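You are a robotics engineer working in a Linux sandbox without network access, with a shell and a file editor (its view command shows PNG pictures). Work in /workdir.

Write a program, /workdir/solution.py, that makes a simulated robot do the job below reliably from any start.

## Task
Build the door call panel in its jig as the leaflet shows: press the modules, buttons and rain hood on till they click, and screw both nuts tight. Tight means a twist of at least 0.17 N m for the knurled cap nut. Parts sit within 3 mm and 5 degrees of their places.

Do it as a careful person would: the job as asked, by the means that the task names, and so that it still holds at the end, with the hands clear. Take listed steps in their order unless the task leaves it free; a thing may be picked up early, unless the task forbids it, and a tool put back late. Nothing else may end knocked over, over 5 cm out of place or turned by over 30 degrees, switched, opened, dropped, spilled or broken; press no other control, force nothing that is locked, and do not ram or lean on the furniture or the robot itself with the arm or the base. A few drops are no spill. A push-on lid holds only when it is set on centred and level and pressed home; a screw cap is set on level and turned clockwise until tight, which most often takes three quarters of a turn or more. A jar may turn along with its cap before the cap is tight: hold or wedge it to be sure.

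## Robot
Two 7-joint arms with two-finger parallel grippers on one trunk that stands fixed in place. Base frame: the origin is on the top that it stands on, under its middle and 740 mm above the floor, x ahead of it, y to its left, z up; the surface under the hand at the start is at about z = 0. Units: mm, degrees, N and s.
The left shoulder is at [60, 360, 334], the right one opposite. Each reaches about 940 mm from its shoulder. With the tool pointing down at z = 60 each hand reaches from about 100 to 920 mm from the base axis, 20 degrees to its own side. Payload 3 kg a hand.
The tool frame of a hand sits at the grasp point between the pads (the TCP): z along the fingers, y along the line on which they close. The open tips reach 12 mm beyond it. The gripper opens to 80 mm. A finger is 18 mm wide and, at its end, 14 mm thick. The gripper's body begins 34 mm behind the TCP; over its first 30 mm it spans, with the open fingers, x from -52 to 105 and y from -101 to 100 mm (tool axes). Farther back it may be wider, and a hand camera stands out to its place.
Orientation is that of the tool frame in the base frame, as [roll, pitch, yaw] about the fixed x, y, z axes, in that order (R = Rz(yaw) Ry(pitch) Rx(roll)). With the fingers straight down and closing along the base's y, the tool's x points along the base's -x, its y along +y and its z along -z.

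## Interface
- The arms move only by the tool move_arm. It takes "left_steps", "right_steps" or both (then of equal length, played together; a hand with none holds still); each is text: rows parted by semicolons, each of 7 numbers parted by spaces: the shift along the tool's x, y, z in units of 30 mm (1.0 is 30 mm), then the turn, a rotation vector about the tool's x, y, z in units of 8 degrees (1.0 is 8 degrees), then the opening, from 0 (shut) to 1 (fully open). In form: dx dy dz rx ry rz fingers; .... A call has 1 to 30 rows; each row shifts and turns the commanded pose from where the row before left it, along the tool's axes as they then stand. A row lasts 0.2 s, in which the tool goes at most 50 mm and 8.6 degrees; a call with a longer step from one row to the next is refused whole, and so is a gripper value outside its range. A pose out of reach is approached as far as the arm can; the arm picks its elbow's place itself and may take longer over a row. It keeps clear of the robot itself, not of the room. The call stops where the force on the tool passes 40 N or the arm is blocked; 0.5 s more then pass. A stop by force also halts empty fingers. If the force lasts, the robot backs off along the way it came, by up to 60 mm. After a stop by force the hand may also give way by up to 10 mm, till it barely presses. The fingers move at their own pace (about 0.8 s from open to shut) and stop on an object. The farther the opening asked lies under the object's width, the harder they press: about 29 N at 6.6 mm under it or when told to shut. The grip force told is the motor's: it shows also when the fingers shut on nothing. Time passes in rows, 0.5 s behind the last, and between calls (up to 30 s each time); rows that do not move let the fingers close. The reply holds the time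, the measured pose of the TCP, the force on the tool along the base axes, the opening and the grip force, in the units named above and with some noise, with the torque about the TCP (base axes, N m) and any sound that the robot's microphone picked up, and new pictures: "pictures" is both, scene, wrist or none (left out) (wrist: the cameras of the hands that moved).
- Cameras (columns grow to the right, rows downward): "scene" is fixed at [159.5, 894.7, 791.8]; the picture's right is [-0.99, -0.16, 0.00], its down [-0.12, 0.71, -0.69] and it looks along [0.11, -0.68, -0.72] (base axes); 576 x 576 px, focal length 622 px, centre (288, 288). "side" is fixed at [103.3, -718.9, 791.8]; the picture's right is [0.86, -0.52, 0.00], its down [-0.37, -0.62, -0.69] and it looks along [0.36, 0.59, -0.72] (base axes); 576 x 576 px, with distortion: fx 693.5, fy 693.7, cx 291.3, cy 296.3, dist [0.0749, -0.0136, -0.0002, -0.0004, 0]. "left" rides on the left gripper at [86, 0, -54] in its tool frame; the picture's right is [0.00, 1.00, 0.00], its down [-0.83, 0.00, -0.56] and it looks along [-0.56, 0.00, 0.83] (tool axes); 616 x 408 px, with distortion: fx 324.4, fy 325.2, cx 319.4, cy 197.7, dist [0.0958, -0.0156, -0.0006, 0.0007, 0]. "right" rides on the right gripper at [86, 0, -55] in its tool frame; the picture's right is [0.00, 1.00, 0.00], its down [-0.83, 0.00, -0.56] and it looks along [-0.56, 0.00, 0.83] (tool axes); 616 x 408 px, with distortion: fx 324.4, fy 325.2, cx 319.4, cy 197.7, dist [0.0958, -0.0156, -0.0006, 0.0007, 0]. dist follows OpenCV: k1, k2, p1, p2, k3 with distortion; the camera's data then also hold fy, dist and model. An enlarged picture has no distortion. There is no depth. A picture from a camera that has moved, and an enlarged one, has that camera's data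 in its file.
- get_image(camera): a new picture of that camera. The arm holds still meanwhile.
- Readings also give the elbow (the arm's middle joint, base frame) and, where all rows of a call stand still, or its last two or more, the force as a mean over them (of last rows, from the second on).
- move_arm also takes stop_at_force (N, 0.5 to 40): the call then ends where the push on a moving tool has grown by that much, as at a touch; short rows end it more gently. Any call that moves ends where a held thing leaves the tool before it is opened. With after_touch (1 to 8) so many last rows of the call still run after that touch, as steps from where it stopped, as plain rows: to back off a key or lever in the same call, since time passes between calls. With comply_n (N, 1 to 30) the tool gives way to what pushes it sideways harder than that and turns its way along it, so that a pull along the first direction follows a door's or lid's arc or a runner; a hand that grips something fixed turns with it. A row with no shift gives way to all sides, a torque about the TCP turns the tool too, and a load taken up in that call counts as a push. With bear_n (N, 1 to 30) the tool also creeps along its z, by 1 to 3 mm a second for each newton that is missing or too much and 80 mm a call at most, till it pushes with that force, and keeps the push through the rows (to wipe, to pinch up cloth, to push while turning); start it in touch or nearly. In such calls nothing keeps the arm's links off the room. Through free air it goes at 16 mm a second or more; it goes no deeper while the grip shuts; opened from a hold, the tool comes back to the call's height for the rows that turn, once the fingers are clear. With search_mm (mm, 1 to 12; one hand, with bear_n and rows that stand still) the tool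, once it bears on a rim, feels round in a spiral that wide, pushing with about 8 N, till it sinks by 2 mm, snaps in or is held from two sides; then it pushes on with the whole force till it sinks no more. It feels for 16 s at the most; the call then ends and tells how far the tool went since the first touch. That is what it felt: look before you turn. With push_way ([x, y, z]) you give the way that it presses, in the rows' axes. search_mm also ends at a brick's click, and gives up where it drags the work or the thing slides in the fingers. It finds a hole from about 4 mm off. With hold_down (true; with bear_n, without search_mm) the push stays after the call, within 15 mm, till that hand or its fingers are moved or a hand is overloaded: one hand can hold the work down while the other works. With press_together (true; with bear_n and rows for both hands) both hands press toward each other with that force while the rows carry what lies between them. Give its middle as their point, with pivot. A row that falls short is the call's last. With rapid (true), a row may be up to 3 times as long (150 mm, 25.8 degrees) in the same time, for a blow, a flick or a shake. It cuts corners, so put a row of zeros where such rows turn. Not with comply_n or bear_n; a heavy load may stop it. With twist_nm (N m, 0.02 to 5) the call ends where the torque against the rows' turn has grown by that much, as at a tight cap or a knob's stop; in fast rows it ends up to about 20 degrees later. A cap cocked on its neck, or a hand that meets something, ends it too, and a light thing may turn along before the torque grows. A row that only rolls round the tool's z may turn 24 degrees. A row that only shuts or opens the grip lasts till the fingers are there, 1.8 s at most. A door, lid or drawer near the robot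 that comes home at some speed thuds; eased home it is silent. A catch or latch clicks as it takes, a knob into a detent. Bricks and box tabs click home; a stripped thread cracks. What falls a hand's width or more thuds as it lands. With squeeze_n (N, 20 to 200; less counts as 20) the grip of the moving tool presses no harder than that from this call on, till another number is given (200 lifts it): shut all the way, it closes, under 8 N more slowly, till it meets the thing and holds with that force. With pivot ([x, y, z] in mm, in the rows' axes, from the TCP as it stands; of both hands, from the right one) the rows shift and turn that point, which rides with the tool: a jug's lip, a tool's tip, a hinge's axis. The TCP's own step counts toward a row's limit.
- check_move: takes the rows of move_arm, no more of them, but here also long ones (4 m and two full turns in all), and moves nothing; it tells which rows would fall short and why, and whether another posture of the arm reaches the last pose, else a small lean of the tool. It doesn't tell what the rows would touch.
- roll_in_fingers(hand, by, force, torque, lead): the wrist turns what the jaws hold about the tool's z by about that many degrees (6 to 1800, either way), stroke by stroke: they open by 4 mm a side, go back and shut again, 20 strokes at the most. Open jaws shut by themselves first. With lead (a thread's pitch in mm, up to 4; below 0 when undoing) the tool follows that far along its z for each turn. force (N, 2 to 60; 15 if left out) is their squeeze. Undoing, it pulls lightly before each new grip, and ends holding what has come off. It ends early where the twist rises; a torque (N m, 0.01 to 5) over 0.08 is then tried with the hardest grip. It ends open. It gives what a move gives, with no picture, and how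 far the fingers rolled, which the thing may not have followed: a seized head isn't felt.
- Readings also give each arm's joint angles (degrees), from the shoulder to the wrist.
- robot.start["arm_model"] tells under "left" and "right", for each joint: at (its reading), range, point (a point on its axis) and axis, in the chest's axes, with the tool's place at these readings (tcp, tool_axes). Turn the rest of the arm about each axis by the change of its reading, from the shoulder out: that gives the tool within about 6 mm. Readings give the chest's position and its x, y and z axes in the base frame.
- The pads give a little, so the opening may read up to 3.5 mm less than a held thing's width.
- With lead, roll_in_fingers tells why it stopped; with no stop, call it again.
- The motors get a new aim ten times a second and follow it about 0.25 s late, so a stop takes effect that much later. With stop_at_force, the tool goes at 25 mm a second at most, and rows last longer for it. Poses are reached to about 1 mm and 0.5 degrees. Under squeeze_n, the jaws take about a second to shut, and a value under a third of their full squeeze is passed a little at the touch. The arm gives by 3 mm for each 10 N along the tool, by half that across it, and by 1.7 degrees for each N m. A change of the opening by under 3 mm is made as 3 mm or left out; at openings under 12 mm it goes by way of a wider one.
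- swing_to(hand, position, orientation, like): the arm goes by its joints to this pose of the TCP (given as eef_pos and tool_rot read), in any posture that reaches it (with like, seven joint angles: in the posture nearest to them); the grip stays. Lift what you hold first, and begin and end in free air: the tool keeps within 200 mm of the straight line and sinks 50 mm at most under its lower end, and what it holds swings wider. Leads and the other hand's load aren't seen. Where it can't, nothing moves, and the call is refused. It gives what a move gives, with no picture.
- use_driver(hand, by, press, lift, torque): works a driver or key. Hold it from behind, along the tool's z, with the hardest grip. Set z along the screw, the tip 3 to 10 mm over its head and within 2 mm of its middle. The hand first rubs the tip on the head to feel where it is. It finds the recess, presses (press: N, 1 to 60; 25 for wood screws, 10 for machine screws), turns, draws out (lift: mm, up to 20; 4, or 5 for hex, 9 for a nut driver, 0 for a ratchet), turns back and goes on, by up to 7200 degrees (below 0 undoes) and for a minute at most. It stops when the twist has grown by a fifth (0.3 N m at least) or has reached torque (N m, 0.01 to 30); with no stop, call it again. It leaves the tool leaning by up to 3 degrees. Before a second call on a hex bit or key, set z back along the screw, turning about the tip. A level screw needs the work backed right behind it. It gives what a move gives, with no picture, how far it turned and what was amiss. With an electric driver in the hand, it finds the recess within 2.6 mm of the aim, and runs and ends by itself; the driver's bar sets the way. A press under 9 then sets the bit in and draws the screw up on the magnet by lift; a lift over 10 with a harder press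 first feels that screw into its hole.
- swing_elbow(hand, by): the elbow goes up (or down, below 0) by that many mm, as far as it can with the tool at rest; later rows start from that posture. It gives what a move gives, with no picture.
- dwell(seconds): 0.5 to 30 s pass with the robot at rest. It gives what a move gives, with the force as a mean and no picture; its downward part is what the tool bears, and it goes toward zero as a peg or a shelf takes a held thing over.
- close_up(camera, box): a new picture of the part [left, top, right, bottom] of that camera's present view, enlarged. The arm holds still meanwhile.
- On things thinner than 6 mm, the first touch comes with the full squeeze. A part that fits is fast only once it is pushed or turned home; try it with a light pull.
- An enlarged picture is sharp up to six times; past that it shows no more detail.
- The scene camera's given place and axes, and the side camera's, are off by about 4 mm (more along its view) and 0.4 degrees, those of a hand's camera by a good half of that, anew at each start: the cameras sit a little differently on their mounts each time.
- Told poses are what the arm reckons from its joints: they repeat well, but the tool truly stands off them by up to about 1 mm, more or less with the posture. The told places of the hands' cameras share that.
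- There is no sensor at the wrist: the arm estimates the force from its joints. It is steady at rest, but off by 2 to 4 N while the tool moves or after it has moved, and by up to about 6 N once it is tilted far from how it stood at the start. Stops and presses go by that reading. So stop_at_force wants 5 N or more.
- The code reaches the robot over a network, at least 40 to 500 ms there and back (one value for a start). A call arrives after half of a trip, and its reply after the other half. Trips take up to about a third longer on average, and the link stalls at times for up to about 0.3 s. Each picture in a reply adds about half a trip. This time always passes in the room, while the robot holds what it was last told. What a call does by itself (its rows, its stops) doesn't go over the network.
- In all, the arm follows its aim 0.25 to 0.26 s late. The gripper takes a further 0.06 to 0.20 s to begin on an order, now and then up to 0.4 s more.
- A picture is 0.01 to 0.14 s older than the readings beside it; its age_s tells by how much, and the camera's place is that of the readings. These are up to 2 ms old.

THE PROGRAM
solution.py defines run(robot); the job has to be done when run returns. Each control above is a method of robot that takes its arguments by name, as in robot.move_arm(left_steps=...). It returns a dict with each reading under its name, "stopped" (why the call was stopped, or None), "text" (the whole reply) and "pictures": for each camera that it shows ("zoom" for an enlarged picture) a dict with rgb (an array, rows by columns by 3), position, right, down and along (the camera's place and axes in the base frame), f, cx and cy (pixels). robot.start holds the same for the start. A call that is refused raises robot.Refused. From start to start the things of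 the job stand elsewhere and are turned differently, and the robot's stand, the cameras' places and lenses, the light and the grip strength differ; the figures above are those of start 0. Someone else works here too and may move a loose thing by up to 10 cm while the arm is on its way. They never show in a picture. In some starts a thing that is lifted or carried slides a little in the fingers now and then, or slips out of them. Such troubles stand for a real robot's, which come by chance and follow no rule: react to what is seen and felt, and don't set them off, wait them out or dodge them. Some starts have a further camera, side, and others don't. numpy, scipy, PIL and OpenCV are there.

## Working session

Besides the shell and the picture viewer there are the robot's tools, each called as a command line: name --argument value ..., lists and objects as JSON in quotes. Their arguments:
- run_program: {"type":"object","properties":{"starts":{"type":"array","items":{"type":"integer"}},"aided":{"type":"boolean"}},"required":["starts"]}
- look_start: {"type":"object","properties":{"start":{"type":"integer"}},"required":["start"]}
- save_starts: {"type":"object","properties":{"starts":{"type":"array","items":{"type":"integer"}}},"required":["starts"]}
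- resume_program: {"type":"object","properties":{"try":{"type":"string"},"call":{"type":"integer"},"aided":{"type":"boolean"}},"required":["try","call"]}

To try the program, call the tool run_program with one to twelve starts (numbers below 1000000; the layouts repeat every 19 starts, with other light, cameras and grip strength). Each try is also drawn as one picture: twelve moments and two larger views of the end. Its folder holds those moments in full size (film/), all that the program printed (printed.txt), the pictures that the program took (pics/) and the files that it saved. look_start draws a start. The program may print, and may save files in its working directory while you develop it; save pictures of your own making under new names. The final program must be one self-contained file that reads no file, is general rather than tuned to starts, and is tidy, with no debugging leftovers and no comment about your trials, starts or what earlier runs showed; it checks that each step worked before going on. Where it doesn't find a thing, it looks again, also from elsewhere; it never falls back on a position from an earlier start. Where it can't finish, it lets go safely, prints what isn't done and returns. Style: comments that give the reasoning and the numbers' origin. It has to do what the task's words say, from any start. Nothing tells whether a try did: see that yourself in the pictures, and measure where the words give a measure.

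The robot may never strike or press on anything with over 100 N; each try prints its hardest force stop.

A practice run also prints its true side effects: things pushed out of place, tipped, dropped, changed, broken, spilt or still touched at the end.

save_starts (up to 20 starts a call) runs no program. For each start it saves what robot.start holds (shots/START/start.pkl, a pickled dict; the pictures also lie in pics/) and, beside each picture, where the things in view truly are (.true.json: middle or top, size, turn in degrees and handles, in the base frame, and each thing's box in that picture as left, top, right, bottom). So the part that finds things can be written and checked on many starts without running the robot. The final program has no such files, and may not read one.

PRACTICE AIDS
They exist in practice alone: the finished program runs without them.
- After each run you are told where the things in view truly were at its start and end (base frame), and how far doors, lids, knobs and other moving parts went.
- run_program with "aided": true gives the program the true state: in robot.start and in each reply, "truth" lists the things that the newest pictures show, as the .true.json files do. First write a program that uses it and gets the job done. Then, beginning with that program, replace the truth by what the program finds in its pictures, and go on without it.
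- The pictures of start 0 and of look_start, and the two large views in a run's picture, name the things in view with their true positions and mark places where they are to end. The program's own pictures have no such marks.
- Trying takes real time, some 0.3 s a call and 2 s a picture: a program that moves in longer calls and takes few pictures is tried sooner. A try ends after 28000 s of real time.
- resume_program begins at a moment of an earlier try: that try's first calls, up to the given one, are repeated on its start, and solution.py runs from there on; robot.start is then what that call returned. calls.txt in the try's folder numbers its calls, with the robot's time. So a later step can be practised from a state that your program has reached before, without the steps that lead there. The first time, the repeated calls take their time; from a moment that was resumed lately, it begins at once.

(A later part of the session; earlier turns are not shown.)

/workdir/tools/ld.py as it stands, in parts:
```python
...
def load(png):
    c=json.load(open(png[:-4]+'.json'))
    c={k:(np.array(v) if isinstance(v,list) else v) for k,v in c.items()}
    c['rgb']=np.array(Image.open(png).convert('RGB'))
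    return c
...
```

```bash
cd /workdir && cat src/30_fit.py src/50_chain.py tools/dev.py tools/base.py tools/ld.py tools/mont.py
```

```text
# ---------------------------------------------------------------------------------------------
# Fitting a shape's edges to pictures
# ---------------------------------------------------------------------------------------------

class View:
    """An undistorted picture with its camera's pose (x right, y down, z along the view)."""

    def __init__(self, picture, mount=np.eye(4), blockers=()):
        self.rgb = np.asarray(picture['rgb'])
        self.f = picture['f']
        self.centre = np.array([picture['cx'], picture['cy']]) - 0.5    # pixel middles at integers
        told = shift(*picture['position'])
        axes = np.column_stack([picture[k] for k in ('right', 'down', 'along')])
        told[:3, :3] = Rotation.from_matrix(axes).as_matrix()
        self.told, self.pose = told, told @ mount
        self.blockers = list(blockers)      # (shape, pose) of what may stand in the way
        # The logarithm makes an edge as strong in the shade as in the light; the offset keeps
        # the grain in black areas from counting.
        self.log = cv2.GaussianBlur(np.log(self.rgb.astype(np.float32) + 25), (0, 0), 0.9)

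    @property
    def eye(self):
        return self.pose[:3, 3]

    def project(self, points):
        p = apply(inverse(self.pose), points)
        return self.f * p[..., :2] / np.maximum(p[..., 2:], 1.0) + self.centre

    def inside(self, uv, margin=0):
        rows, cols = self.rgb.shape[:2]
        return ((uv >= margin) & (uv <= np.array([cols, rows]) - 1 - margin)).all(-1)

    def blocked(self, points):
        hidden = np.zeros(len(points), bool)
        for shape, T in self.blockers:
            back = inverse(T)
            hidden |= shape.hides(apply(back, self.eye), apply(back, points))
        return hidden

    def visible(self, shape, T):
        """Indices of the shape's edge points that this view shows."""
        points = apply(T, shape.points)
        index = np.flatnonzero(self.inside(self.project(points), 4))
        index = index[~shape.hides(apply(inverse(T), self.eye), shape.points[index])]
        return index[~self.blocked(points[index])]


def sample(image, uv):
    """Bilinear samples of an image at an n x m x 2 array of pixel places."""
    uv = uv.astype(np.float32)
    return cv2.remap(image, uv[..., 0], uv[..., 1], cv2.INTER_LINEAR,
                     borderMode=cv2.BORDER_REPLICATE)


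def match_edges(view, points, tangents, spread):
    """Look across each model edge for edges in the picture, within about 2.5 spreads (mm).

    Gives per point the direction in space that moves it across its edge, how far the picture's
    edge lies that way (mm), and a weight from 0 (nothing there) to 1.
    """
    uv = view.project(points)
    along = view.project(points + 0.1 * tangents) - uv
    scale = view.f / np.maximum((points - view.eye) @ view.pose[:3, 2], 1.0)     # px per mm
    length = np.linalg.norm(along, axis=1) + 1e-9
    along /= length[:, None]
    across = along[:, ::-1] * [-1, 1]
    sigma = np.maximum(spread * scale, 0.9)[:, None]
    reach = int(min(2.5 * sigma.max(), 80)) + 2
    steps = np.arange(-reach, reach + 1.0)
    grid = uv[:, None] + across[:, None] * steps[None, :, None]
    side = 1.5 * along[:, None]
    before, here, after = (sample(view.log, grid + k * side) for k in (-1, 0, 1))
    profile = (before + here + after) / 3
    slope = np.linalg.norm(profile[:, 2:] - profile[:, :-2], axis=2) / 2
    # An edge that crosses the model's at a wide angle belongs to something else.
    lengthwise = np.linalg.norm(after - before, axis=2)[:, 2:-2] / 3
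    left, peak, right = slope[:, :-2], slope[:, 1:-1], slope[:, 2:]
    is_peak = (peak > left) & (peak >= right) & (lengthwise < 0.7 * peak)
    place = steps[2:-2] + 0.5 * (left - right) / np.minimum(left - 2 * peak + right, -1e-9)
    place = np.where(is_peak, place, 0)
    # Grain gives slopes up to about 0.015 per pixel, real edges 0.04 and more.
    strength = is_peak * peak ** 3 / (peak ** 3 + 0.03 ** 3)
    belief = strength * np.exp(-0.5 * (place / sigma) ** 2)
    total = belief.sum(1)
    offset = (belief * place).sum(1) / (total + 1e-9)
    weight = total / (total + 0.15) * (length > 0.02 * scale)
    slant = (across * (uv - view.centre)).sum(1, keepdims=True) / view.f
    direction = np.hstack([across, -slant]) @ view.pose[:3, :3].T
    return direction, offset / scale, weight, belief.max(1)


def edge_equations(view, shape, T, index, spread, centre):
    """Least-squares rows for a nudge of T about the centre: Jacobian, offsets, weights, support."""
    points = apply(T, shape.points[index])
    direction, offset, weight, support = match_edges(
        view, points, shape.tangents[index] @ T[:3, :3].T, spread)
    jacobian = np.hstack([direction, np.cross(points - centre, direction) * math.pi / 180])
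    return jacobian, offset, weight, support


def fit_pose(shape, guess, views, freedom, spreads=(2.0, 1.2, 0.7, 0.4, 0.25, 0.15)):
    """Pull a guessed pose onto the pictures' edges, narrowing the search step by step.

    freedom: how far the pose may be off the guess, along and about the base axes.
    Gives the pose and the share of the visible edge points that lie on a picture's edge.
    """
    T, prior = guess, np.diag(1 / np.square(freedom))
    home = apply(guess, shape.middle)
    support = [np.zeros(1)]
    for spread in spreads:
        shown = [(v, v.visible(shape, T)) for v in views]
        shown = [(v, index) for v, index in shown if len(index) >= 8]
        if not shown:
            return guess, 0.0
        for _ in range(3):
            centre = apply(T, shape.middle)
            A, b = prior.copy(), prior @ np.r_[home - centre, rotvec(guess @ inverse(T))]
            support = []
            for view, index in shown:
                J, offset, weight, seen = edge_equations(view, shape, T, index, spread, centre)
                # Neighbouring points share their errors, so each counts for less than one.
                weight = weight / (0.3 + 2 * spread) ** 2
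                A += J.T @ (J * weight[:, None])
                b += J.T @ (weight * offset)
                support.append(seen)
            T = nudge(T, np.linalg.solve(A, b), centre)
    return T, float(np.concatenate(support).mean())


# ---------------------------------------------------------------------------------------------
# The arms' kinematics, to choose postures and to keep the links off the room
# ---------------------------------------------------------------------------------------------

class Chain:
    """One arm, built from robot.start['arm_model']. All methods take many postures at once."""

    def __init__(self, model, chest):
        self.at = np.array(model['at'])
        self.limits = np.array(model['range'])
        self.points = np.array(model['point']) + chest
        self.axes = np.array(model['axis']) / np.linalg.norm(model['axis'], axis=1)[:, None]
        self.tool = shift(*(np.array(model['tcp']) + chest))
        self.tool[:3, :3] = Rotation.from_matrix(np.array(model['tool_axes']).T).as_matrix()
        self.shoulder = self.points[0]
        self.cross = np.cross(np.eye(3), self.axes[:, None])

    def forward(self, q):
        """Tool positions, tool axes, and the joints' points and axes."""
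        angle = np.radians(np.atleast_2d(q) - self.at)[..., None, None]
        R, p = np.broadcast_to(np.eye(3), (len(angle), 3, 3)), np.zeros((len(angle), 3))
        points, axes = [], []
        for i, K in enumerate(self.cross):
            points.append(R @ self.points[i] + p)
            axes.append(R @ self.axes[i])
            R = R @ (np.eye(3) + np.sin(angle[:, i]) * K + (1 - np.cos(angle[:, i])) * K @ K)
            p = points[-1] - R @ self.points[i]
        return R @ self.tool[:3, 3] + p, R @ self.tool[:3, :3], np.stack(points, 1), np.stack(axes, 1)

    def solve(self, T, seeds, rounds=40, margin=3.0):
        """Damped Newton steps from each seed; gives the postures and which of them reach T."""
        low, high = self.limits[:, 0] + margin, self.limits[:, 1] - margin
        q = np.clip(np.atleast_2d(seeds), low, high).astype(float)
        for _ in range(rounds):
            p, R, points, axes = self.forward(q)
            # A turn is weighed as the way it makes 250 mm out, about the hand's length.
            error = np.hstack([T[..., :3, 3] - p, 250 * Rotation.from_matrix(
                T[..., :3, :3] @ R.transpose(0, 2, 1)).as_rotvec()])
            miss = np.linalg.norm(error, axis=1)
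            if miss.max() < 0.3:
                break
            J = np.concatenate([np.cross(axes, p[:, None] - points), 250 * axes], 2)
            for _ in range(2):      # the second pass leaves out joints that run into a limit
                step = J @ np.linalg.solve(J.transpose(0, 2, 1) @ J + 100 * np.eye(6), error[..., None])
                step = np.degrees(step[..., 0])
                J = J * ~(((q <= low) & (step < 0)) | ((q >= high) & (step > 0)))[..., None]
            q = np.clip(q + step / np.maximum(np.abs(step).max(1, keepdims=True) / 25, 1), low, high)
        return q, miss < 1.0
import sys, glob, json, os
sys.path.insert(0,'/workdir/tools')
from ld import load
for _f in sorted(glob.glob('/workdir/src/*.py')):
    exec(compile(open(_f).read(),_f,'exec'),globals())
from PIL import Image
def overlay(view, items, scale=1):
    im=cv2.resize(view.rgb,None,fx=scale,fy=scale,interpolation=cv2.INTER_CUBIC)
    for shape,T in items:
        idx=view.visible(shape,T)
        for u,v in (view.project(apply(T,shape.points[idx]))+.5)*scale-.5:
            cv2.circle(im,(int(u*16),int(v*16)),14,(255,0,255),-1,cv2.LINE_AA,4)
    return im
def sheet(ims,out,cols,scale=1.0):
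    ims=[cv2.resize(i,None,fx=scale,fy=scale,interpolation=cv2.INTER_AREA) for i in ims]
    w=max(i.shape[1] for i in ims); h=max(i.shape[0] for i in ims); rows=(len(ims)+cols-1)//cols
    M=np.zeros((h*rows,w*cols,3),np.uint8)
    for k,i in enumerate(ims): M[(k//cols)*h:(k//cols)*h+i.shape[0],(k%cols)*w:(k%cols)*w+i.shape[1]]=i
    Image.fromarray(M).save(out)
def fmt(T): return str(np.r_[T[:3,3],rotvec(T)].round(2).tolist())
def ypr(T): return str(np.r_[T[:3,3],Rotation.from_matrix(T[:3,:3]).as_euler('xyz',degrees=True)].round(2).tolist())
import math
import numpy as np
import cv2
from scipy.spatial.transform import Rotation as Rot


def rot_of(rpy):
    return Rot.from_euler('xyz', rpy, degrees=True).as_matrix()


def rpy_of(R):
    return [float(v) for v in Rot.from_matrix(R).as_euler('xyz', degrees=True)]


def Rz(a):
    return Rot.from_euler('z', a, degrees=True).as_matrix()


def Ry(a):
    return Rot.from_euler('y', a, degrees=True).as_matrix()


def Rx(a):
    return Rot.from_euler('x', a, degrees=True).as_matrix()


DOWN = np.diag([-1.0, 1.0, -1.0])


def down(yaw=0.0):
    return Rz(yaw) @ DOWN


class Bot:
    def __init__(self, robot):
        self.r = robot
        self.last = robot.start
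        self.open = {h: min(1.0, max(0.0, robot.start[h + '_opening'] / 80)) for h in ('left', 'right')}

    def pose(self, h):
        return np.array(self.last[h + '_eef_pos']), rot_of(self.last[h + '_tool_rot'])

    def rows(self, p0, R0, p1, R1, o, step=45, turn=8, n=None):
        rv = Rot.from_matrix(R0.T @ R1).as_rotvec(degrees=True)
        if n is None:
            n = max(1, math.ceil(np.linalg.norm(p1 - p0) / step), math.ceil(np.linalg.norm(rv) / turn))
        out = []
        R = R0
        dR = Rot.from_rotvec(rv / n, degrees=True).as_matrix()
        for i in range(n):
            out.append(list(R.T @ (p1 - p0) / n / 30) + list(rv / n / 8) + [o])
            R = R @ dR
        return out

    def play(self, h, rows, **kw):
        for i in range(0, len(rows), 30):
            txt = '; '.join(' '.join('%.5f' % v for v in r) for r in rows[i:i + 30])
            self.last = self.r.move_arm(**{h + '_steps': txt}, **kw)
            if self.last['stopped']:
                print('STOP', self.last['stopped'])
                break
        return self.last

    def go(self, h, p, R=None, o=None, step=45, turn=8, **kw):
        p0, R0 = self.pose(h)
        if o is not None:
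            self.open[h] = o
        return self.play(h, self.rows(p0, R0, np.array(p, float), R0 if R is None else R, self.open[h], step, turn), **kw)

    def swing(self, h, p, R, **kw):
        self.last = self.r.swing_to(hand=h, position=[float(v) for v in p], orientation=rpy_of(R), **kw)
        return self.last


CAM_P = np.array([86.0, 0.0, -54.5])


def project(cam, P):
    d = np.atleast_2d(P) - cam['position']
    z = d @ cam['along']
    x, y = d @ cam['right'] / z, d @ cam['down'] / z
    if 'dist' in cam:
        k1, k2, p1, p2, k3 = cam['dist']
        r2 = x * x + y * y
        g = 1 + k1 * r2 + k2 * r2 ** 2 + k3 * r2 ** 3
        x, y = x * g + 2 * p1 * x * y + p2 * (r2 + 2 * x * x), y * g + p1 * (r2 + 2 * y * y) + 2 * p2 * x * y
    return np.stack([cam['f'] * x + cam['cx'], cam.get('fy', cam['f']) * y + cam['cy']], -1)


def view_pose(target, dist, az, el):
    """tool pose whose camera looks at target along azimuth az, el degrees from the vertical"""
    R = Rz(az) @ Ry(34.1 - el) @ DOWN
    along = R @ np.array([-0.5605, 0, 0.8281])
    return np.array(target, float) - along * dist - R @ CAM_P, R


def zoom_c(robot, h, k, c=(319, 198)):
    w, v = 616 / k / 2, 408 / k / 2
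    return robot.close_up(camera=h, box=[int(c[0] - w), int(c[1] - v), int(c[0] + w), int(c[1] + v)])
import json, numpy as np, glob
from PIL import Image
def load(png):
    c=json.load(open(png[:-4]+'.json'))
    c={k:(np.array(v) if isinstance(v,list) else v) for k,v in c.items()}
    c['rgb']=np.array(Image.open(png).convert('RGB'))
    return c
def ray(c,u,v):
    return c['along']+c['right']*(u-c['cx'])/c['f']+c['down']*(v-c['cy'])/c.get('fy',c['f'])
def hit(c,u,v,axis,val):
    d=ray(c,u,v); return c['position']+d*(val-c['position'][axis])/d[axis]
import sys, numpy as np
from PIL import Image
def mont(files, out, cols, scale=1.0):
    ims=[Image.open(f).convert('RGB') for f in files]
    ims=[i.resize((int(i.width*scale),int(i.height*scale)),Image.LANCZOS) for i in ims]
    w=max(i.width for i in ims); h=max(i.height for i in ims)
    rows=(len(ims)+cols-1)//cols
    M=Image.new('RGB',(w*cols,h*rows))
    for k,i in enumerate(ims): M.paste(i,((k%cols)*w,(k//cols)*h))
    M.save(out)
if __name__=='__main__':
    mont(sys.argv[4:],sys.argv[1],int(sys.argv[2]),float(sys.argv[3]))
```

```bash
cd /workdir && ls runs/*/pics | head -150; ls view pics start0/pics shots/0 shots/0/pics; cat shots/0/pics/000_scene.true.json | head -80; cat tools/e4.py tools/e5.py tools/e6.py tools/bundle.py
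```

```text
runs/002_start4/pics:
000_left.json
000_left.png
000_right.json
000_right.png
000_scene.json
000_scene.png
000_side.json
000_side.png

runs/003_start4/pics:
000_left.json
000_left.png
000_right.json
000_right.png
000_scene.json
000_scene.png
000_side.json
000_side.png
003_left.json
003_left.png
004_zoom.json
004_zoom.png
005_zoom.json
005_zoom.png
006_zoom.json
006_zoom.png
007_zoom.json
007_zoom.png
008_zoom.json
008_zoom.png
009_zoom.json
009_zoom.png
010_zoom.json
010_zoom.png
012_zoom.json
012_zoom.png
013_zoom.json
013_zoom.png

runs/004_start4/pics:
000_left.json
000_left.png
000_right.json
000_right.png
000_scene.json
000_scene.png
000_side.json
000_side.png
003_zoom.json
003_zoom.png
004_zoom.json
004_zoom.png
005_zoom.json
005_zoom.png
006_zoom.json
006_zoom.png
007_zoom.json
007_zoom.png
008_zoom.json
008_zoom.png
013_zoom.json
013_zoom.png
016_zoom.json
016_zoom.png
018_left.json
018_left.png
019_zoom.json
019_zoom.png
022_zoom.json
022_zoom.png

runs/005_start4/pics:
000_left.json
000_left.png
000_right.json
000_right.png
000_scene.json
000_scene.png
000_side.json
000_side.png
003_zoom.json
003_zoom.png
006_zoom.json
006_zoom.png
008_zoom.json
008_zoom.png
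010_zoom.json
010_zoom.png
013_zoom.json
013_zoom.png
015_zoom.json
015_zoom.png
019_zoom.json
019_zoom.png
021_zoom.json
021_zoom.png
026_zoom.json
026_zoom.png
029_zoom.json
029_zoom.png
031_zoom.json
031_zoom.png
034_zoom.json
034_zoom.png
036_zoom.json
036_zoom.png
039_zoom.json
039_zoom.png
042_zoom.json
042_zoom.png
044_zoom.json
044_zoom.png
047_zoom.json
047_zoom.png
050_zoom.json
050_zoom.png
052_zoom.json
052_zoom.png
055_zoom.json
055_zoom.png
058_zoom.json
058_zoom.png
060_zoom.json
060_zoom.png
063_zoom.json
063_zoom.png
066_zoom.json
066_zoom.png
068_zoom.json
068_zoom.png
071_zoom.json
071_zoom.png

runs/006_start4/pics:
000_left.json
000_left.png
000_right.json
000_right.png
000_scene.json
000_scene.png
000_side.json
000_side.png
003_zoom.json
003_zoom.png
006_zoom.json
006_zoom.png
009_zoom.json
009_zoom.png
012_zoom.json
pics:

shots/0:
pics
start.pkl

shots/0/pics:
000_left.json
000_left.png
000_left.true.json
000_right.json
000_right.png
000_right.true.json
000_scene.json
000_scene.png
000_scene.true.json
000_side.json
000_side.png
000_side.true.json

start0/pics:
000_left.json
000_left.png
000_right.json
000_right.png
000_scene.json
000_scene.png
000_side.json
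000_side.png

view:
a.png
b.png
c.png
d.png
mountL.npy
{"time_s": 0.0, "things": [{"name": "panel backplate", "centre": [335.0, 101.0, 21.0], "size": [284.0, 48.0, 43.0], "yaw": -94.0, "tilt": 0, "foot_top_z": [0.0, 43.0], "box": [229, 206, 294, 329]}, {"name": "long bus board", "centre": [348.0, 469.0, 9.0], "size": [235.0, 41.0, 18.0], "yaw": 87.0, "tilt": 0, "foot_top_z": [0.0, 18.0], "box": [164, 376, 242, 528]}, {"name": "panel fascia", "centre": [432.0, 94.0, 10.0], "size": [284.0, 48.0, 20.0], "yaw": -81.0, "tilt": 0, "foot_top_z": [0.0, 20.0], "box": [190, 204, 231, 318]}, {"name": "camera module", "centre": [631.0, -230.0, 13.0], "size": [30.0, 30.0, 26.0], "yaw": 68.0, "tilt": 0, "foot_top_z": [0.0, 26.0], "box": [151, 138, 172, 158]}, {"name": "speaker module", "centre": [367.0, -191.0, 13.0], "size": [36.0, 30.0, 26.0], "yaw": 137.0, "tilt": 0, "foot_top_z": [0.0, 26.0], "box": [264, 158, 286, 180]}, {"name": "red flat button", "centre": [372.0, -246.0, 9.0], "size": [18.0, 30.0, 26.0], "yaw": -1.0, "tilt": 90, "foot_top_z": [0.0, 18.0], "box": [270, 148, 284, 163]}, {"name": "yellow flat button", "centre": [458.0, -270.0, 9.0], "size": [18.0, 30.0, 26.0], "yaw": -118.0, "tilt": 90, "foot_top_z": [0.0, 18.0], "box": [232, 138, 250, 154]}, {"name": "green flat button", "centre": [318.0, -113.0, 9.0], "size": [18.0, 30.0, 26.0], "yaw": 31.0, "tilt": 90, "foot_top_z": [0.0, 18.0], "box": [284, 186, 300, 204]}, {"name": "blue flat button", "centre": [188.0, 102.0, 9.0], "size": [18.0, 30.0, 26.0], "yaw": 135.0, "tilt": 90, "foot_top_z": [0.0, 18.0], "box": [333, 264, 355, 285]}, {"name": "reader module", "centre": [181.0, -202.0, 13.0], "size": [40.0, 30.0, 26.0], "yaw": -134.0, "tilt": 0, "foot_top_z": [0.0, 26.0], "box": [350, 163, 374, 186]}, {"name": "knurled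 cap nut", "centre": [455.0, -219.0, 7.0], "size": [24.0, 23.0, 13.0], "yaw": 49.0, "tilt": 0, "foot_top_z": [0.0, 13.0], "box": [232, 155, 244, 165]}, {"name": "knurled cap nut", "centre": [457.0, -159.0, 7.0], "size": [24.0, 23.0, 13.0], "yaw": -128.0, "tilt": 0, "foot_top_z": [0.0, 13.0], "box": [225, 171, 237, 181]}, {"name": "rain hood", "centre": [302.0, -286.0, 17.0], "size": [55.0, 55.0, 33.0], "yaw": -149.0, "tilt": 0, "foot_top_z": [0.0, 33.0], "box": [295, 133, 328, 161]}, {"name": "leaflet", "centre": [629.0, 195.0, 133.0], "size": [420.0, 193.0, 265.0], "yaw": -96.0, "tilt": 0, "foot_top_z": [0.0, 265.0], "box": [0, 106, 186, 393]}, {"name": "sealed screw tub", "centre": [696.0, -400.0, 32.0], "size": [68.0, 68.0, 64.0], "yaw": -86.0, "tilt": 0, "foot_top_z": [0.0, 64.0], "box": [140, 80, 170, 117]}, {"name": "wire reel", "centre": [686.0, -510.0, 24.0], "size": [84.0, 84.0, 48.0], "yaw": -83.0, "tilt": 0, "foot_top_z": [0.0, 48.0], "box": [159, 64, 191, 97]}]}
def run(robot):
    b = Bot(robot)
    def shot(h, tgt, dist, az, el, k):
        p, R = view_pose(tgt, dist, az, el)
        try:
            b.swing(h, p, R)
        except robot.Refused as e:
            print('refused', tgt, az, el, e); return
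        zoom_c(robot, h, k)
    b.go('left', [400, 280, 300], down(0))
    for y in (150, 270, 390):
        for az, el in ((0, 45), (80, 35), (-80, 35)):
            shot('left', [356, y, 15], 200, az, el, 3)
    for y in (150, 270, 390):
        for az, el in ((0, 40), (80, 35), (-80, 35)):
            shot('left', [435, y, 15], 200, az, el, 3)
    b.go('left', [400, 280, 300], down(0))
    for y in (150, 390):
        for az, el in ((0, 20), (100, 40), (-100, 40), (150, 45)):
            shot('left', [265, y, 8], 220, az, el, 2.5)
    b.go('left', [300, 500, 300], down(0))
    for s in (-80, -25, 35, 80):
        for az, el in ((64, 30), (150, 45)):
            shot('left', [169 + s * math.cos(math.radians(64)), 540 + s * math.sin(math.radians(64)), 2], 200, az, el, 3.2)
    b.go('left', [300, 500, 300], down(0))
    b.go('right', [400, -100, 300], down(0))
    shot('right', [373, 8, 7], 250, 0, 20, 1.5)
    for az in (0, 90, -90):
        shot('right', [432, -17, 7], 190, az, 55 if az else 10, 5)
    for az in (0, 45, -45, 130):
        shot('right', [415, -176, 17], 190, az, 60, 3)
    for az, el in ((60, 60), (-20, 60), (120, 30)):
        shot('right', [517, 101, 9], 190, az, el, 5)

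def run(robot):
    b = Bot(robot)
    np.set_printoptions(precision=2, suppress=True, linewidth=150)
    def st(h, tag):
        L = b.last
        print(tag, L['time'], L[h + '_eef_pos'], L[h + '_tool_rot'], L[h + '_joint angles'], L[h + '_contact_force'], L['stopped'])
    for h in ('left', 'right'):
        p, R = b.pose(h)
        b.go(h, [p[0] - 80, p[1], 430])
    b.swing('left', [330, 600, 450], down(30)); st('left', 'park')
    for (x, y) in ((330, -250), (330, 150)):
        p, R = view_pose([x, y, 0], 520, 0, 0)
        b.swing('right', p, R); st('right', 'survey')
        r = robot.close_up(camera='right', box=[0, 0, 616, 408])
        print(r['text'], r['pictures']['zoom']['rgb'].shape, r['pictures']['zoom']['f'])
    r = robot.close_up(camera='right', box=[100, 0, 500, 400])
    print(r['text'], r['pictures']['zoom']['rgb'].shape, r['pictures']['zoom']['f'])
    for tgt, az, el, d in (([0, 0, 100], 170, 55, 550), ([0, 0, 100], 130, 60, 500)):
        p, R = view_pose(tgt, d, az, el)
        try:
            b.swing('right', p, R); st('right', 'mast')
            robot.close_up(camera='right', box=[0, 0, 616, 408])
        except robot.Refused as e:
            print(e)
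    b.swing('right', [255, 270, 100], down(90)); st('right', 'swing')
    for i in range(2):
        b.play('right', [[0] * 6 + [1]]); st('right', 'zero')
    for i in range(4):
        b.play('right', [[0.01, 0, 0, 0, 0, 0, 1]]); st('right', '0.3mm')
    for i in range(4):
        b.play('right', [[-0.01, 0, 0, 0, 0, 0, 1]]); st('right', '-0.3mm')
    for i in range(3):
        b.play('right', [[0, 0, 0, 0, 0, 0.02, 1]]); st('right', '0.16deg')
    for i in range(3):
        b.go('right', [255, 380, 70], down(90)); st('right', 'go')
    b.go('right', [255, 200, 200], down(90)); st('right', 'go')
    for tgt in ([100, 0, 100], [40, 0, 60], [0, 0, 250], [38, -77, 15]):
        p, R = b.pose('right')
        print(tgt, robot.check_move(right_steps='; '.join(' '.join('%.4f' % v for v in r) for r in b.rows(p, R, np.array(tgt, float), R, 1, 100, 100)))['text'][:400])
    b.swing('right', [400, -400, 300], down(0))
    b.swing('left', [230, 545, 90], down(-19), like=[-55, 15, -5, 165, -135, -15, 55]); st('left', 'near')
    b.go('left', [216, 528, 40], down(-19), step=20); st('left', 'down')
    robot.get_image(camera='scene')
    b.go('left', [216, 528, 40], down(-19), step=20); st('left', 'down')
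    b.go('left', [216, 528, 100], down(-19), step=20); st('left', 'up')
    b.go('left', [350, 450, 150], down(-19), step=20); st('left', 'out')
    b.go('left', [400, 300, 150], down(-90), step=20); st('left', 'out')

def run(robot):
    import re
    b = Bot(robot)
    def st(h, tag):
        L = b.last
        print(tag, L['time'], L[h + '_eef_pos'], L[h + '_tool_rot'], L[h + '_joint angles'], L['stopped'])
    for h in ('left', 'right'):
        p, R = b.pose(h)
        b.go(h, [p[0] - 80, p[1], 430])
    b.swing('left', [330, 600, 450], down(30)); st('left', 'park')
    b.swing('right', [255, 270, 100], down(90))
    b.go('right', [255, 380, 70], down(90)); print(b.last['text'][:300], b.last['text'][-300:])
    def chk(tgt, R1):
        p, R = b.pose('right')
        rows = b.rows(p, R, np.array(tgt, float), R1, 1, n=1)
        t = robot.check_move(right_steps='; '.join(' '.join('%.4f' % v for v in r) for r in rows))['text']
        m = re.search(r'row 1: (.*?); short by ([\d.]+) mm and ([\d.]+) degrees; (\w+)', t)
        return 'ok' if not m else '%s/%s/%s' % (m.group(1).split()[-1], m.group(2), m.group(4)[:2])
    for park, like in (([60, 760, 400], [-90, -20, 0, 130, 0, 70, 0]), ([350, 640, 400], [-45, -20, 0, 130, 0, 70, 0])):
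        b.swing('right', [350, 100, 200], down(0))
        b.swing('left', park, down(-like[0]), like=like); st('left', 'park')
        for yaw in (-90, 0, 45, 90, 135, 180):
            b.swing('right', [300, 150, 120], down(yaw))
            print(yaw, b.last['right_joint angles'][-1], [chk([x, y, 45], down(yaw)) for x, y in ((255, 310), (255, 348), (255, 380), (205, 260), (205, 298), (205, 330))])
from dev import *
import scipy.sparse as sp, scipy.sparse.linalg as sla
def bundle(pics, objs, spreads=(3,2.5,2,1.5,1.2,1,.7,.5,.4,.3,.25,.2), free_lines=1.0, mount=np.eye(4), vs=(.4,.04), report=0.12):
    """objs: list of [name, T, list of view indices or None]"""
    views=[View(p,mount) for p in pics]
    names=sorted({o[0] for o in objs})
    offs={n:np.zeros((len(SHAPES[n].lines),3)) for n in names}
    base={n:SHAPES[n].points.copy() for n in names}
    vd=np.zeros((len(views),6)); m=np.zeros(6)
    mount0=mount
    lo={}; n=6+6*len(views)+6*len(objs)
    for nm in names: lo[nm]=n; n+=3*len(offs[nm])
    for it,spread in enumerate(np.repeat(spreads,2)):
        fl=free_lines if spread<=1.2 else 0.01
        rows=[];rhs=[]; stats={nm:np.zeros((len(offs[nm]),3)) for nm in names}
        for vi,v in enumerate(views):
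            v.pose=nudge(v.told@mount,vd[vi]); Rc=v.pose[:3,:3]
            for oi,(nm,T,which) in enumerate(objs):
                if which is not None and vi not in which: continue
                s=SHAPES[nm]; s.points=base[nm]; idx=v.visible(s,T); s.points=base[nm]+offs[nm][s.owners]
                if len(idx)<10: continue
                J,off,w,sup=edge_equations(v,s,T,idx,spread,T[:3,3])
                P=apply(T,s.points[idx]); g=J[:,:3]; c=np.cross(P-v.eye,g)*math.pi/180
                D=np.hstack([-g@Rc,-c@Rc,-g,-c,J,g@T[:3,:3]]); sw=np.sqrt(w)/(0.1+spread)
                cols=np.hstack([np.tile(np.r_[0:6,6+6*vi:12+6*vi,6+6*len(views)+6*oi+np.arange(6)],(len(idx),1)),lo[nm]+3*s.owners[idx][:,None]+np.arange(3)])
                rows.append(sp.csr_matrix(((D*sw[:,None]).ravel(),(np.repeat(np.arange(len(idx)),21),cols.ravel())),shape=(len(idx),n))); rhs.append(off*sw)
                np.add.at(stats[nm],s.owners[idx],np.c_[np.ones(len(idx)),sup,w])
        sig=np.r_[[3,3,3,.4,.4,.4],np.tile([vs[0]]*3+[vs[1]]*3,len(views)),np.tile([50,50,1.0,.05,.05,50],len(objs)),np.full(n-6-6*len(views)-6*len(objs),fl)]
        cur=np.r_[mount[:3,3],rotvec(mount),vd.ravel(),np.concatenate([[0,0,T[2,3]-Z0[i] ,0,0,0] for i,(_,T,_) in enumerate(objs)]) if it else np.zeros(6*len(objs)),np.concatenate([offs[nm].ravel() for nm in names])]
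        if it==0: Z0=[o[1][2,3] for o in objs]
        A=sp.vstack(rows+[sp.diags(1/sig)]).tocsr(); b=np.r_[np.concatenate(rhs),-cur/sig]
        x=sla.spsolve((A.T@A).tocsc(),A.T@b)
        mount=mount@shift(*x[:3])@turn(*x[3:6]); vd+=x[6:6+6*len(views)].reshape(-1,6)
        for oi,o in enumerate(objs): o[1]=nudge(o[1],x[6+6*len(views)+6*oi:][:6])
        for nm in names: offs[nm]+=x[lo[nm]:lo[nm]+offs[nm].size].reshape(-1,3)
    print('mount',fmt(mount),'view dev rms',vd.std(0).round(2))
    for o in objs: print(o[0],ypr(o[1]))
    for nm in names:
        s=SHAPES[nm]; s.points=base[nm]; print('==',nm,'support',(stats[nm][:,1].sum()/stats[nm][:,0].sum()).round(2))
        short=[]
        for i,(a,b) in enumerate(s.lines):
            st=stats[nm][i]
            if norm(b-a)<3.7: short.append(i); continue
            if st[0]>0 and (norm(offs[nm][i])>report or st[1]/st[0]<.4): print(' ',' '.join('%g'%x for x in a.round(1)),'>',' '.join('%g'%x for x in b.round(1)),':',' '.join('%.1f'%x if abs(x)>.1 else '.' for x in offs[nm][i]),'s%.1f'%(st[1]/st[0]))
    return views,mount,offs,stats
def circles(nm,offs,stats):
    s=SHAPES[nm]; i=0; L=s.lines
    while i<len(L):
        j=i
        while j+1<len(L) and np.allclose(L[j][1],L[j+1][0]) and not np.allclose(L[j][1],L[i][0]): j+=1
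        if j-i>=7 and norm(L[i][1]-L[i][0])<3.7:
            mid=np.array([l.mean(0) for l in L[i:j+1]]); c=mid.mean(0); rad=(mid-c)/np.linalg.norm(mid-c,axis=1)[:,None]; o=offs[nm][i:j+1]; st=stats[nm][i:j+1].sum(0)
            print('  circle',nm,c.round(1),'r %.1f'%norm(L[i][0]-c),'dc',(o.mean(0)*[2,2,1]).round(1),'dr %.1f'%(o*rad).sum(1).mean(),'s%.1f'%(st[1]/max(st[0],1)))
        i=j+1
```

View /workdir/start0/pics/000_scene.png

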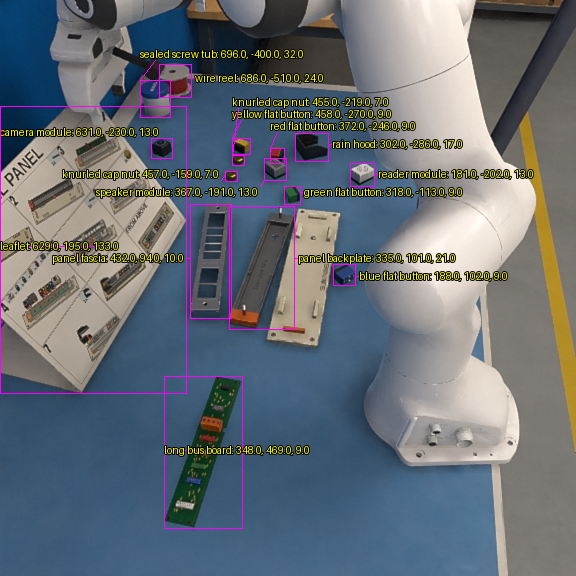

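```bash
cd /workdir && python tools/mont.py view/a.png 3 0.75 runs/004_start4/pics/00[3-8]_zoom.png && python tools/mont.py view/b.png 2 1 runs/007_start1/pics/*_zoom.png && ls runs/007_start1/pics runs/006_start4/pics | tr '\n' ' '
```

```text
runs/006_start4/pics: 000_left.json 000_left.png 000_right.json 000_right.png 000_scene.json 000_scene.png 000_side.json 000_side.png 003_zoom.json 003_zoom.png 006_zoom.json 006_zoom.png 009_zoom.json 009_zoom.png 012_zoom.json 012_zoom.png 014_zoom.json 014_zoom.png 018_zoom.json 018_zoom.png 020_zoom.json 020_zoom.png 023_zoom.json 023_zoom.png 026_zoom.json 026_zoom.png 028_zoom.json 028_zoom.png 031_zoom.json 031_zoom.png 033_zoom.json 033_zoom.png 036_zoom.json 036_zoom.png 038_zoom.json 038_zoom.png 041_zoom.json 041_zoom.png 043_zoom.json 043_zoom.png 046_zoom.json 046_zoom.png 048_zoom.json 048_zoom.png 052_zoom.json 052_zoom.png 054_zoom.json 054_zoom.png 057_zoom.json 057_zoom.png 059_zoom.json 059_zoom.png 063_zoom.json 063_zoom.png 065_zoom.json 065_zoom.png 068_zoom.json 068_zoom.png 075_zoom.json 075_zoom.png 077_zoom.json 077_zoom.png 080_zoom.json 080_zoom.png 082_zoom.json 082_zoom.png 085_zoom.json 085_zoom.png 090_zoom.json 090_zoom.png 092_zoom.json 092_zoom.png 094_zoom.json 094_zoom.png 097_zoom.json 097_zoom.png 099_zoom.json 099_zoom.png 102_zoom.json 102_zoom.png 104_zoom.json 104_zoom.png 107_zoom.json 107_zoom.png 109_zoom.json 109_zoom.png 111_zoom.json 111_zoom.png 114_zoom.json 114_zoom.png  runs/007_start1/pics: 000_left.json 000_left.png 000_right.json 000_right.png 000_scene.json 000_scene.png 000_side.json 000_side.png 006_zoom.json 006_zoom.png 008_zoom.json 008_zoom.png 009_zoom.json 009_zoom.png 012_zoom.json 012_zoom.png 014_zoom.json 014_zoom.png 046_scene.json 046_scene.png 
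```

View /workdir/view/a.png

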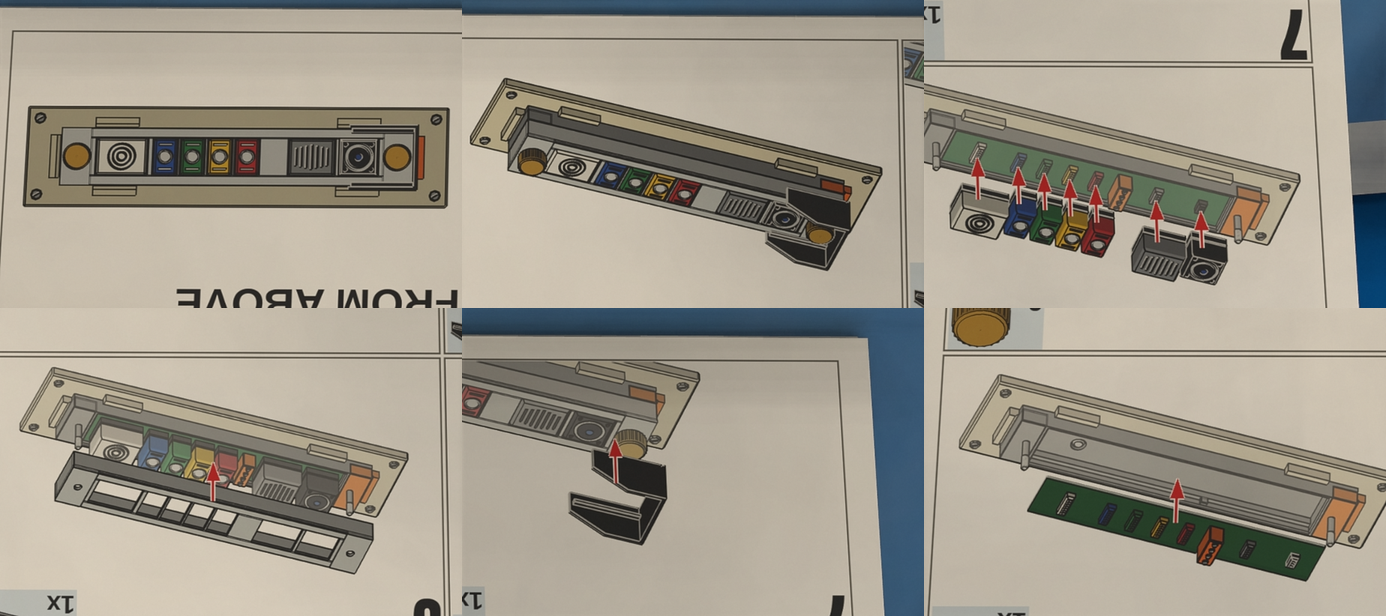

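View /workdir/view/b.png

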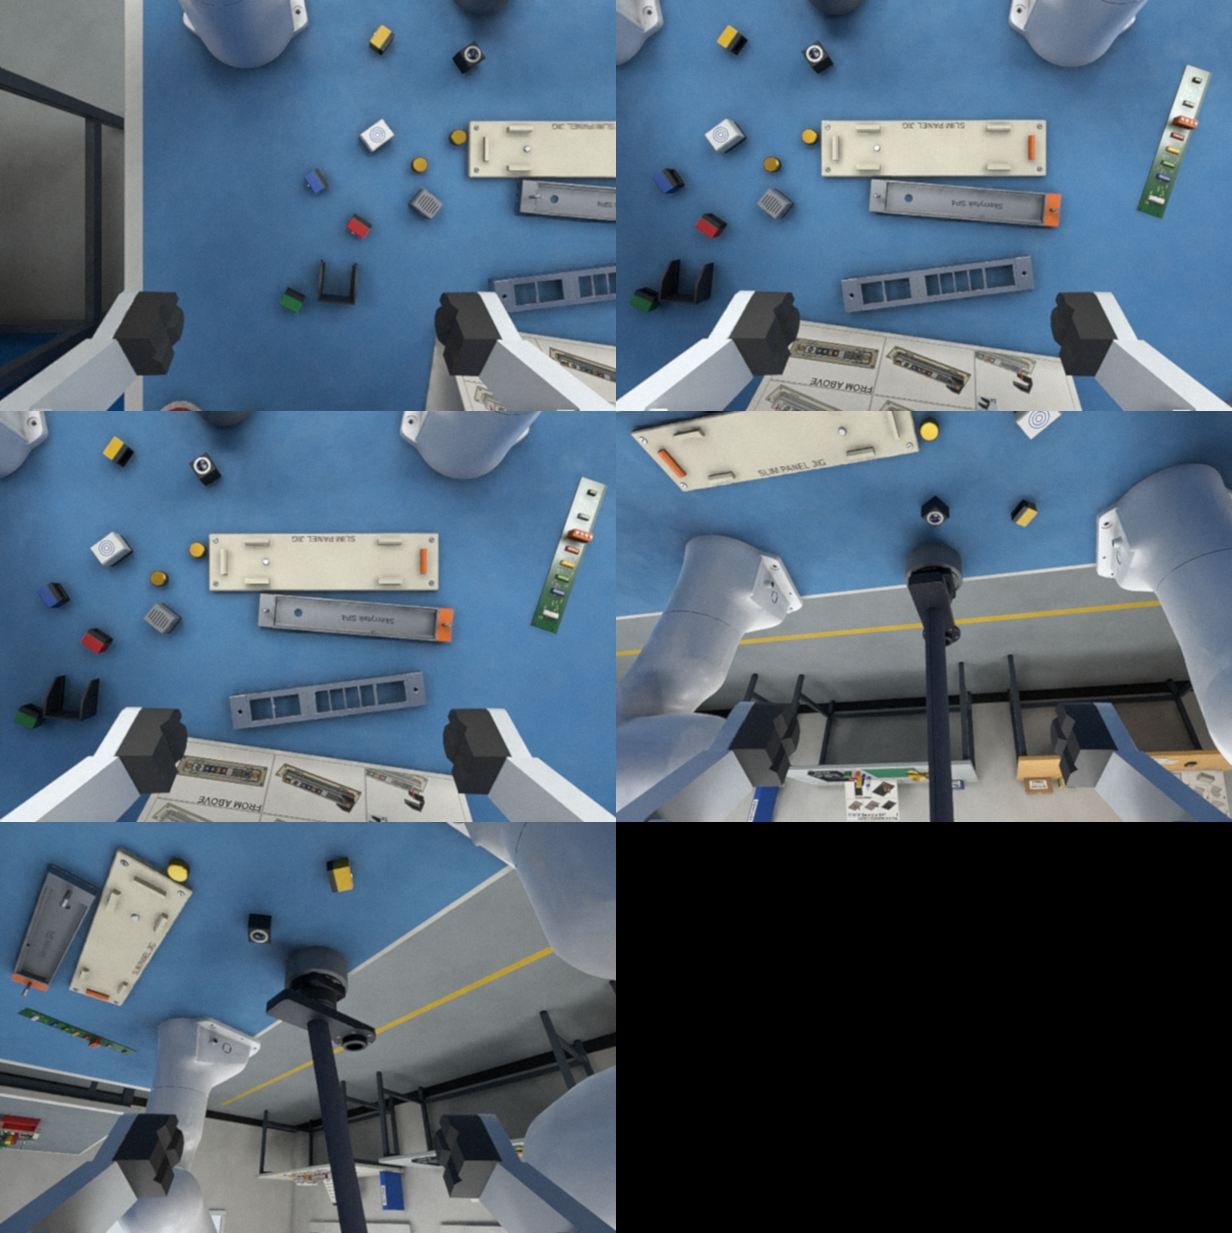

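```bash
cd /workdir && cat > tools/layouts.py <<'E'
import json,glob
JIG={}
def layout(s):
    things={}
    for f in sorted(glob.glob('/workdir/shots/%d/pics/*.true.json'%s)):
        for t in json.load(open(f))['things']:
            things[(t['name'],tuple(t['centre']))]=t
    return list(things.values())
SHORT={'panel backplate':'backplate','long bus board':'board','panel fascia':'fascia','camera module':'camera','speaker module':'speaker','reader module':'reader','knurled cap nut':'nut','rain hood':'hood','red flat button':'red','yellow flat button':'yellow','green flat button':'green','blue flat button':'blue','leaflet':'leaflet','sealed screw tub':'tub','wire reel':'reel'}
if __name__=='__main__':
    for s in range(19):
        L=sorted(layout(s),key=lambda t:list(SHORT).index(t['name']) if t['name'] in SHORT else 99)
        print(s,' '.join('%s(%d,%d,%d)'%(SHORT.get(t['name'],t['name'])[:3],t['centre'][0],t['centre'][1],t['yaw']) for t in L))
E
python tools/layouts.py; python tools/mont.py view/a.png 5 0.5 $(for s in $(seq 0 18); do echo shots/$s/pics/000_scene.png; done)
```

```text
0 bac(335,101,-94) boa(348,469,87) fas(432,94,-81) cam(631,-230,68) spe(367,-191,137) rea(181,-202,-134) nut(455,-219,49) nut(457,-159,-128) hoo(302,-286,-149) red(372,-246,-1) yel(458,-270,-118) gre(318,-113,31) blu(188,102,135) lea(629,195,-96) tub(696,-400,-86) ree(686,-510,-83)
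1 bac(339,197,-95) boa(246,518,-19) fas(460,156,97) cam(120,-23,123) spe(339,-88,51) rea(238,-162,-54) nut(238,-37,98) nut(280,-95,159) hoo(455,-220,174) red(372,-188,-35) yel(92,-154,-126) gre(485,-287,-26) blu(305,-252,-57) lea(642,131,-98) tub(696,-350,-86) ree(686,-460,-83)
2 bac(330,84,-90) boa(461,369,-9) fas(471,118,-91) cam(324,-313,-162) spe(529,-307,99) rea(477,-178,-149) nut(403,-218,-68) nut(164,-16,-79) hoo(306,-222,-94) red(345,-129,-70) yel(401,20,-20) gre(428,-281,-62) blu(472,-382,-151) lea(648,35,-87) tub(696,-450,-86) ree(686,-560,-83)
3 bac(388,16,-90) boa(171,201,59) fas(457,119,-92) cam(445,-127,9) spe(191,-313,113) rea(486,-393,55) nut(349,-313,65) nut(441,-234,109) hoo(247,-526,-85) red(467,-310,70) yel(385,-396,-102) gre(172,-235,-17) blu(365,-215,-162) lea(645,-1,-98)
4 bac(356,270,-88) boa(169,540,-116) fas(435,274,-88) cam(513,-26,7) spe(205,-93,-92) rea(407,65,-173) nut(38,-77,85) nut(373,8,46) hoo(415,-176,96) red(155,136,-134) yel(440,-92,39) gre(517,101,161) blu(142,36,104) lea(643,365,-97) tub(696,-250,-86) ree(686,-360,-83)
5 bac(359,318,-81) boa(277,593,48) fas(468,442,-88) cam(505,-20,-48) spe(295,-129,125) rea(277,-266,7) nut(417,-231,-146) nut(220,25,-175) hoo(343,-39,-37) red(102,202,68) yel(129,64,-22) gre(442,224,42) blu(381,113,149) lea(646,265,-91) tub(696,-250,-86) ree(686,-360,-83)
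6 bac(344,181,-88) boa(357,591,127) fas(439,266,87) cam(300,-125,167) spe(400,-5,-120) rea(187,-62,76) nut(374,-213,-174) nut(454,47,1) hoo(450,-201,116) red(246,-73,115) yel(304,-58,-18) gre(368,-145,98) blu(493,-303,34) lea(655,157,-83) tub(696,-350,-86) ree(686,-460,-83)
7 bac(353,278,97) boa(418,579,92) fas(437,223,-89) cam(299,-210,178) spe(407,-58,160) rea(470,-39,-141) nut(320,-55,-62) nut(404,6,153) hoo(97,118,-168) red(158,-120,-129) yel(327,71,134) gre(176,105,-99) blu(548,-178,93) lea(629,262,-76) tub(696,-300,-86) ree(686,-410,-83)
8 bac(353,301,-96) boa(245,691,-9) fas(447,261,-93) cam(386,-52,78) spe(532,88,-166) rea(395,7,73) nut(199,131,-62) nut(645,70,42) hoo(367,-230,-63) red(305,-99,58) yel(108,-218,135) gre(294,-31,-50) blu(132,108,66) lea(641,348,-79) tub(696,-250,-86) ree(686,-360,-83)
9 bac(346,123,-93) boa(365,414,4) fas(436,92,-95) cam(188,-112,-124) spe(282,-123,99) rea(329,-185,-169) nut(432,-126,157) nut(47,-91,42) hoo(423,-245,84) red(163,120,141) yel(334,-329,43) gre(186,11,-43) blu(212,-242,-92) lea(612,172,-88) tub(696,-350,-86) ree(686,-460,-83)
10 bac(347,82,-91) boa(381,500,167) fas(439,215,-92) cam(180,-19,-163) spe(295,-219,133) rea(175,-158,-56) nut(301,-126,133) nut(198,-92,163) hoo(494,-193,51) red(377,-146,-147) yel(453,0,53) gre(135,114,-15) blu(195,87,-68) lea(656,160,-84) tub(696,-300,-86) ree(686,-410,-83)
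11 bac(354,289,-81) boa(347,644,122) fas(458,318,-86) cam(119,-60,154) spe(220,-208,130) rea(462,-12,5) nut(316,94,108) nut(477,-212,-102) hoo(322,-179,-154) red(544,-138,0) yel(378,-25,23) gre(173,6,-91) blu(383,41,-20) lea(645,235,-94) tub(696,-250,-86) ree(686,-360,-83)
12 bac(344,217,-85) boa(434,500,159) fas(484,178,-79) cam(134,57,-91) spe(261,2,32) rea(367,-11,72) nut(197,-137,161) nut(467,-4,-24) hoo(591,-170,177) red(336,-157,-85) yel(455,-99,154) gre(56,112,-89) blu(373,-74,64) lea(665,200,-91) tub(696,-300,-86) ree(686,-410,-83)
13 bac(309,254,-90) boa(252,504,-172) fas(393,213,-87) cam(271,-162,-72) spe(286,-98,-179) rea(439,-278,25) nut(218,-174,-149) nut(524,-66,-148) hoo(369,-143,-88) red(322,-229,-152) yel(489,-200,63) gre(242,-36,94) blu(307,14,-26) lea(605,205,-91) tub(646,-300,-86) ree(636,-410,-83)
14 bac(354,267,-91) boa(389,636,93) fas(451,274,-94) cam(470,49,-66) spe(519,-55,95) rea(337,-179,28) nut(523,-143,-18) nut(349,-99,-106) hoo(177,-229,66) red(427,1,91) yel(330,-11,-102) gre(209,-7,171) blu(212,-156,104) lea(658,133,-88) tub(696,-250,-86) ree(686,-360,-83)
15 bac(298,273,-83) boa(317,520,156) fas(422,209,-92) cam(544,-79,-178) spe(338,-226,142) rea(230,-127,55) nut(373,-119,77) nut(387,-40,130) hoo(291,31,34) red(159,-58,-134) yel(121,-7,-92) gre(151,-213,-87) blu(424,-117,4) lea(612,274,-93) tub(646,-300,-86) ree(636,-410,-83)
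16 bac(361,207,-95) boa(346,639,23) fas(441,260,-89) cam(257,7,180) spe(197,-206,-96) rea(107,-139,99) nut(495,-97,-178) nut(388,-137,128) hoo(427,5,-45) red(496,256,7) yel(299,-148,-168) gre(498,136,106) blu(106,17,-38) lea(635,253,-91) tub(696,-250,-86) ree(686,-360,-83)
17 bac(326,310,-90) boa(196,511,-169) fas(431,350,-77) cam(264,47,149) spe(328,-198,44) rea(399,73,-115) nut(193,206,49) nut(97,-11,-42) hoo(411,-49,-100) red(455,-148,12) yel(176,83,-4) gre(343,-75,0) blu(173,-21,126) lea(637,133,-87) tub(696,-250,-86)
18 bac(345,41,-96) boa(322,329,-51) fas(456,91,-89) cam(460,-260,108) spe(363,-207,60) rea(489,-110,141) nut(279,-226,-1) nut(359,-431,85) hoo(70,-211,42) red(487,-194,-22) yel(432,-330,47) gre(173,-79,138) blu(431,-190,97) lea(666,24,-93) tub(696,-450,-86)
```

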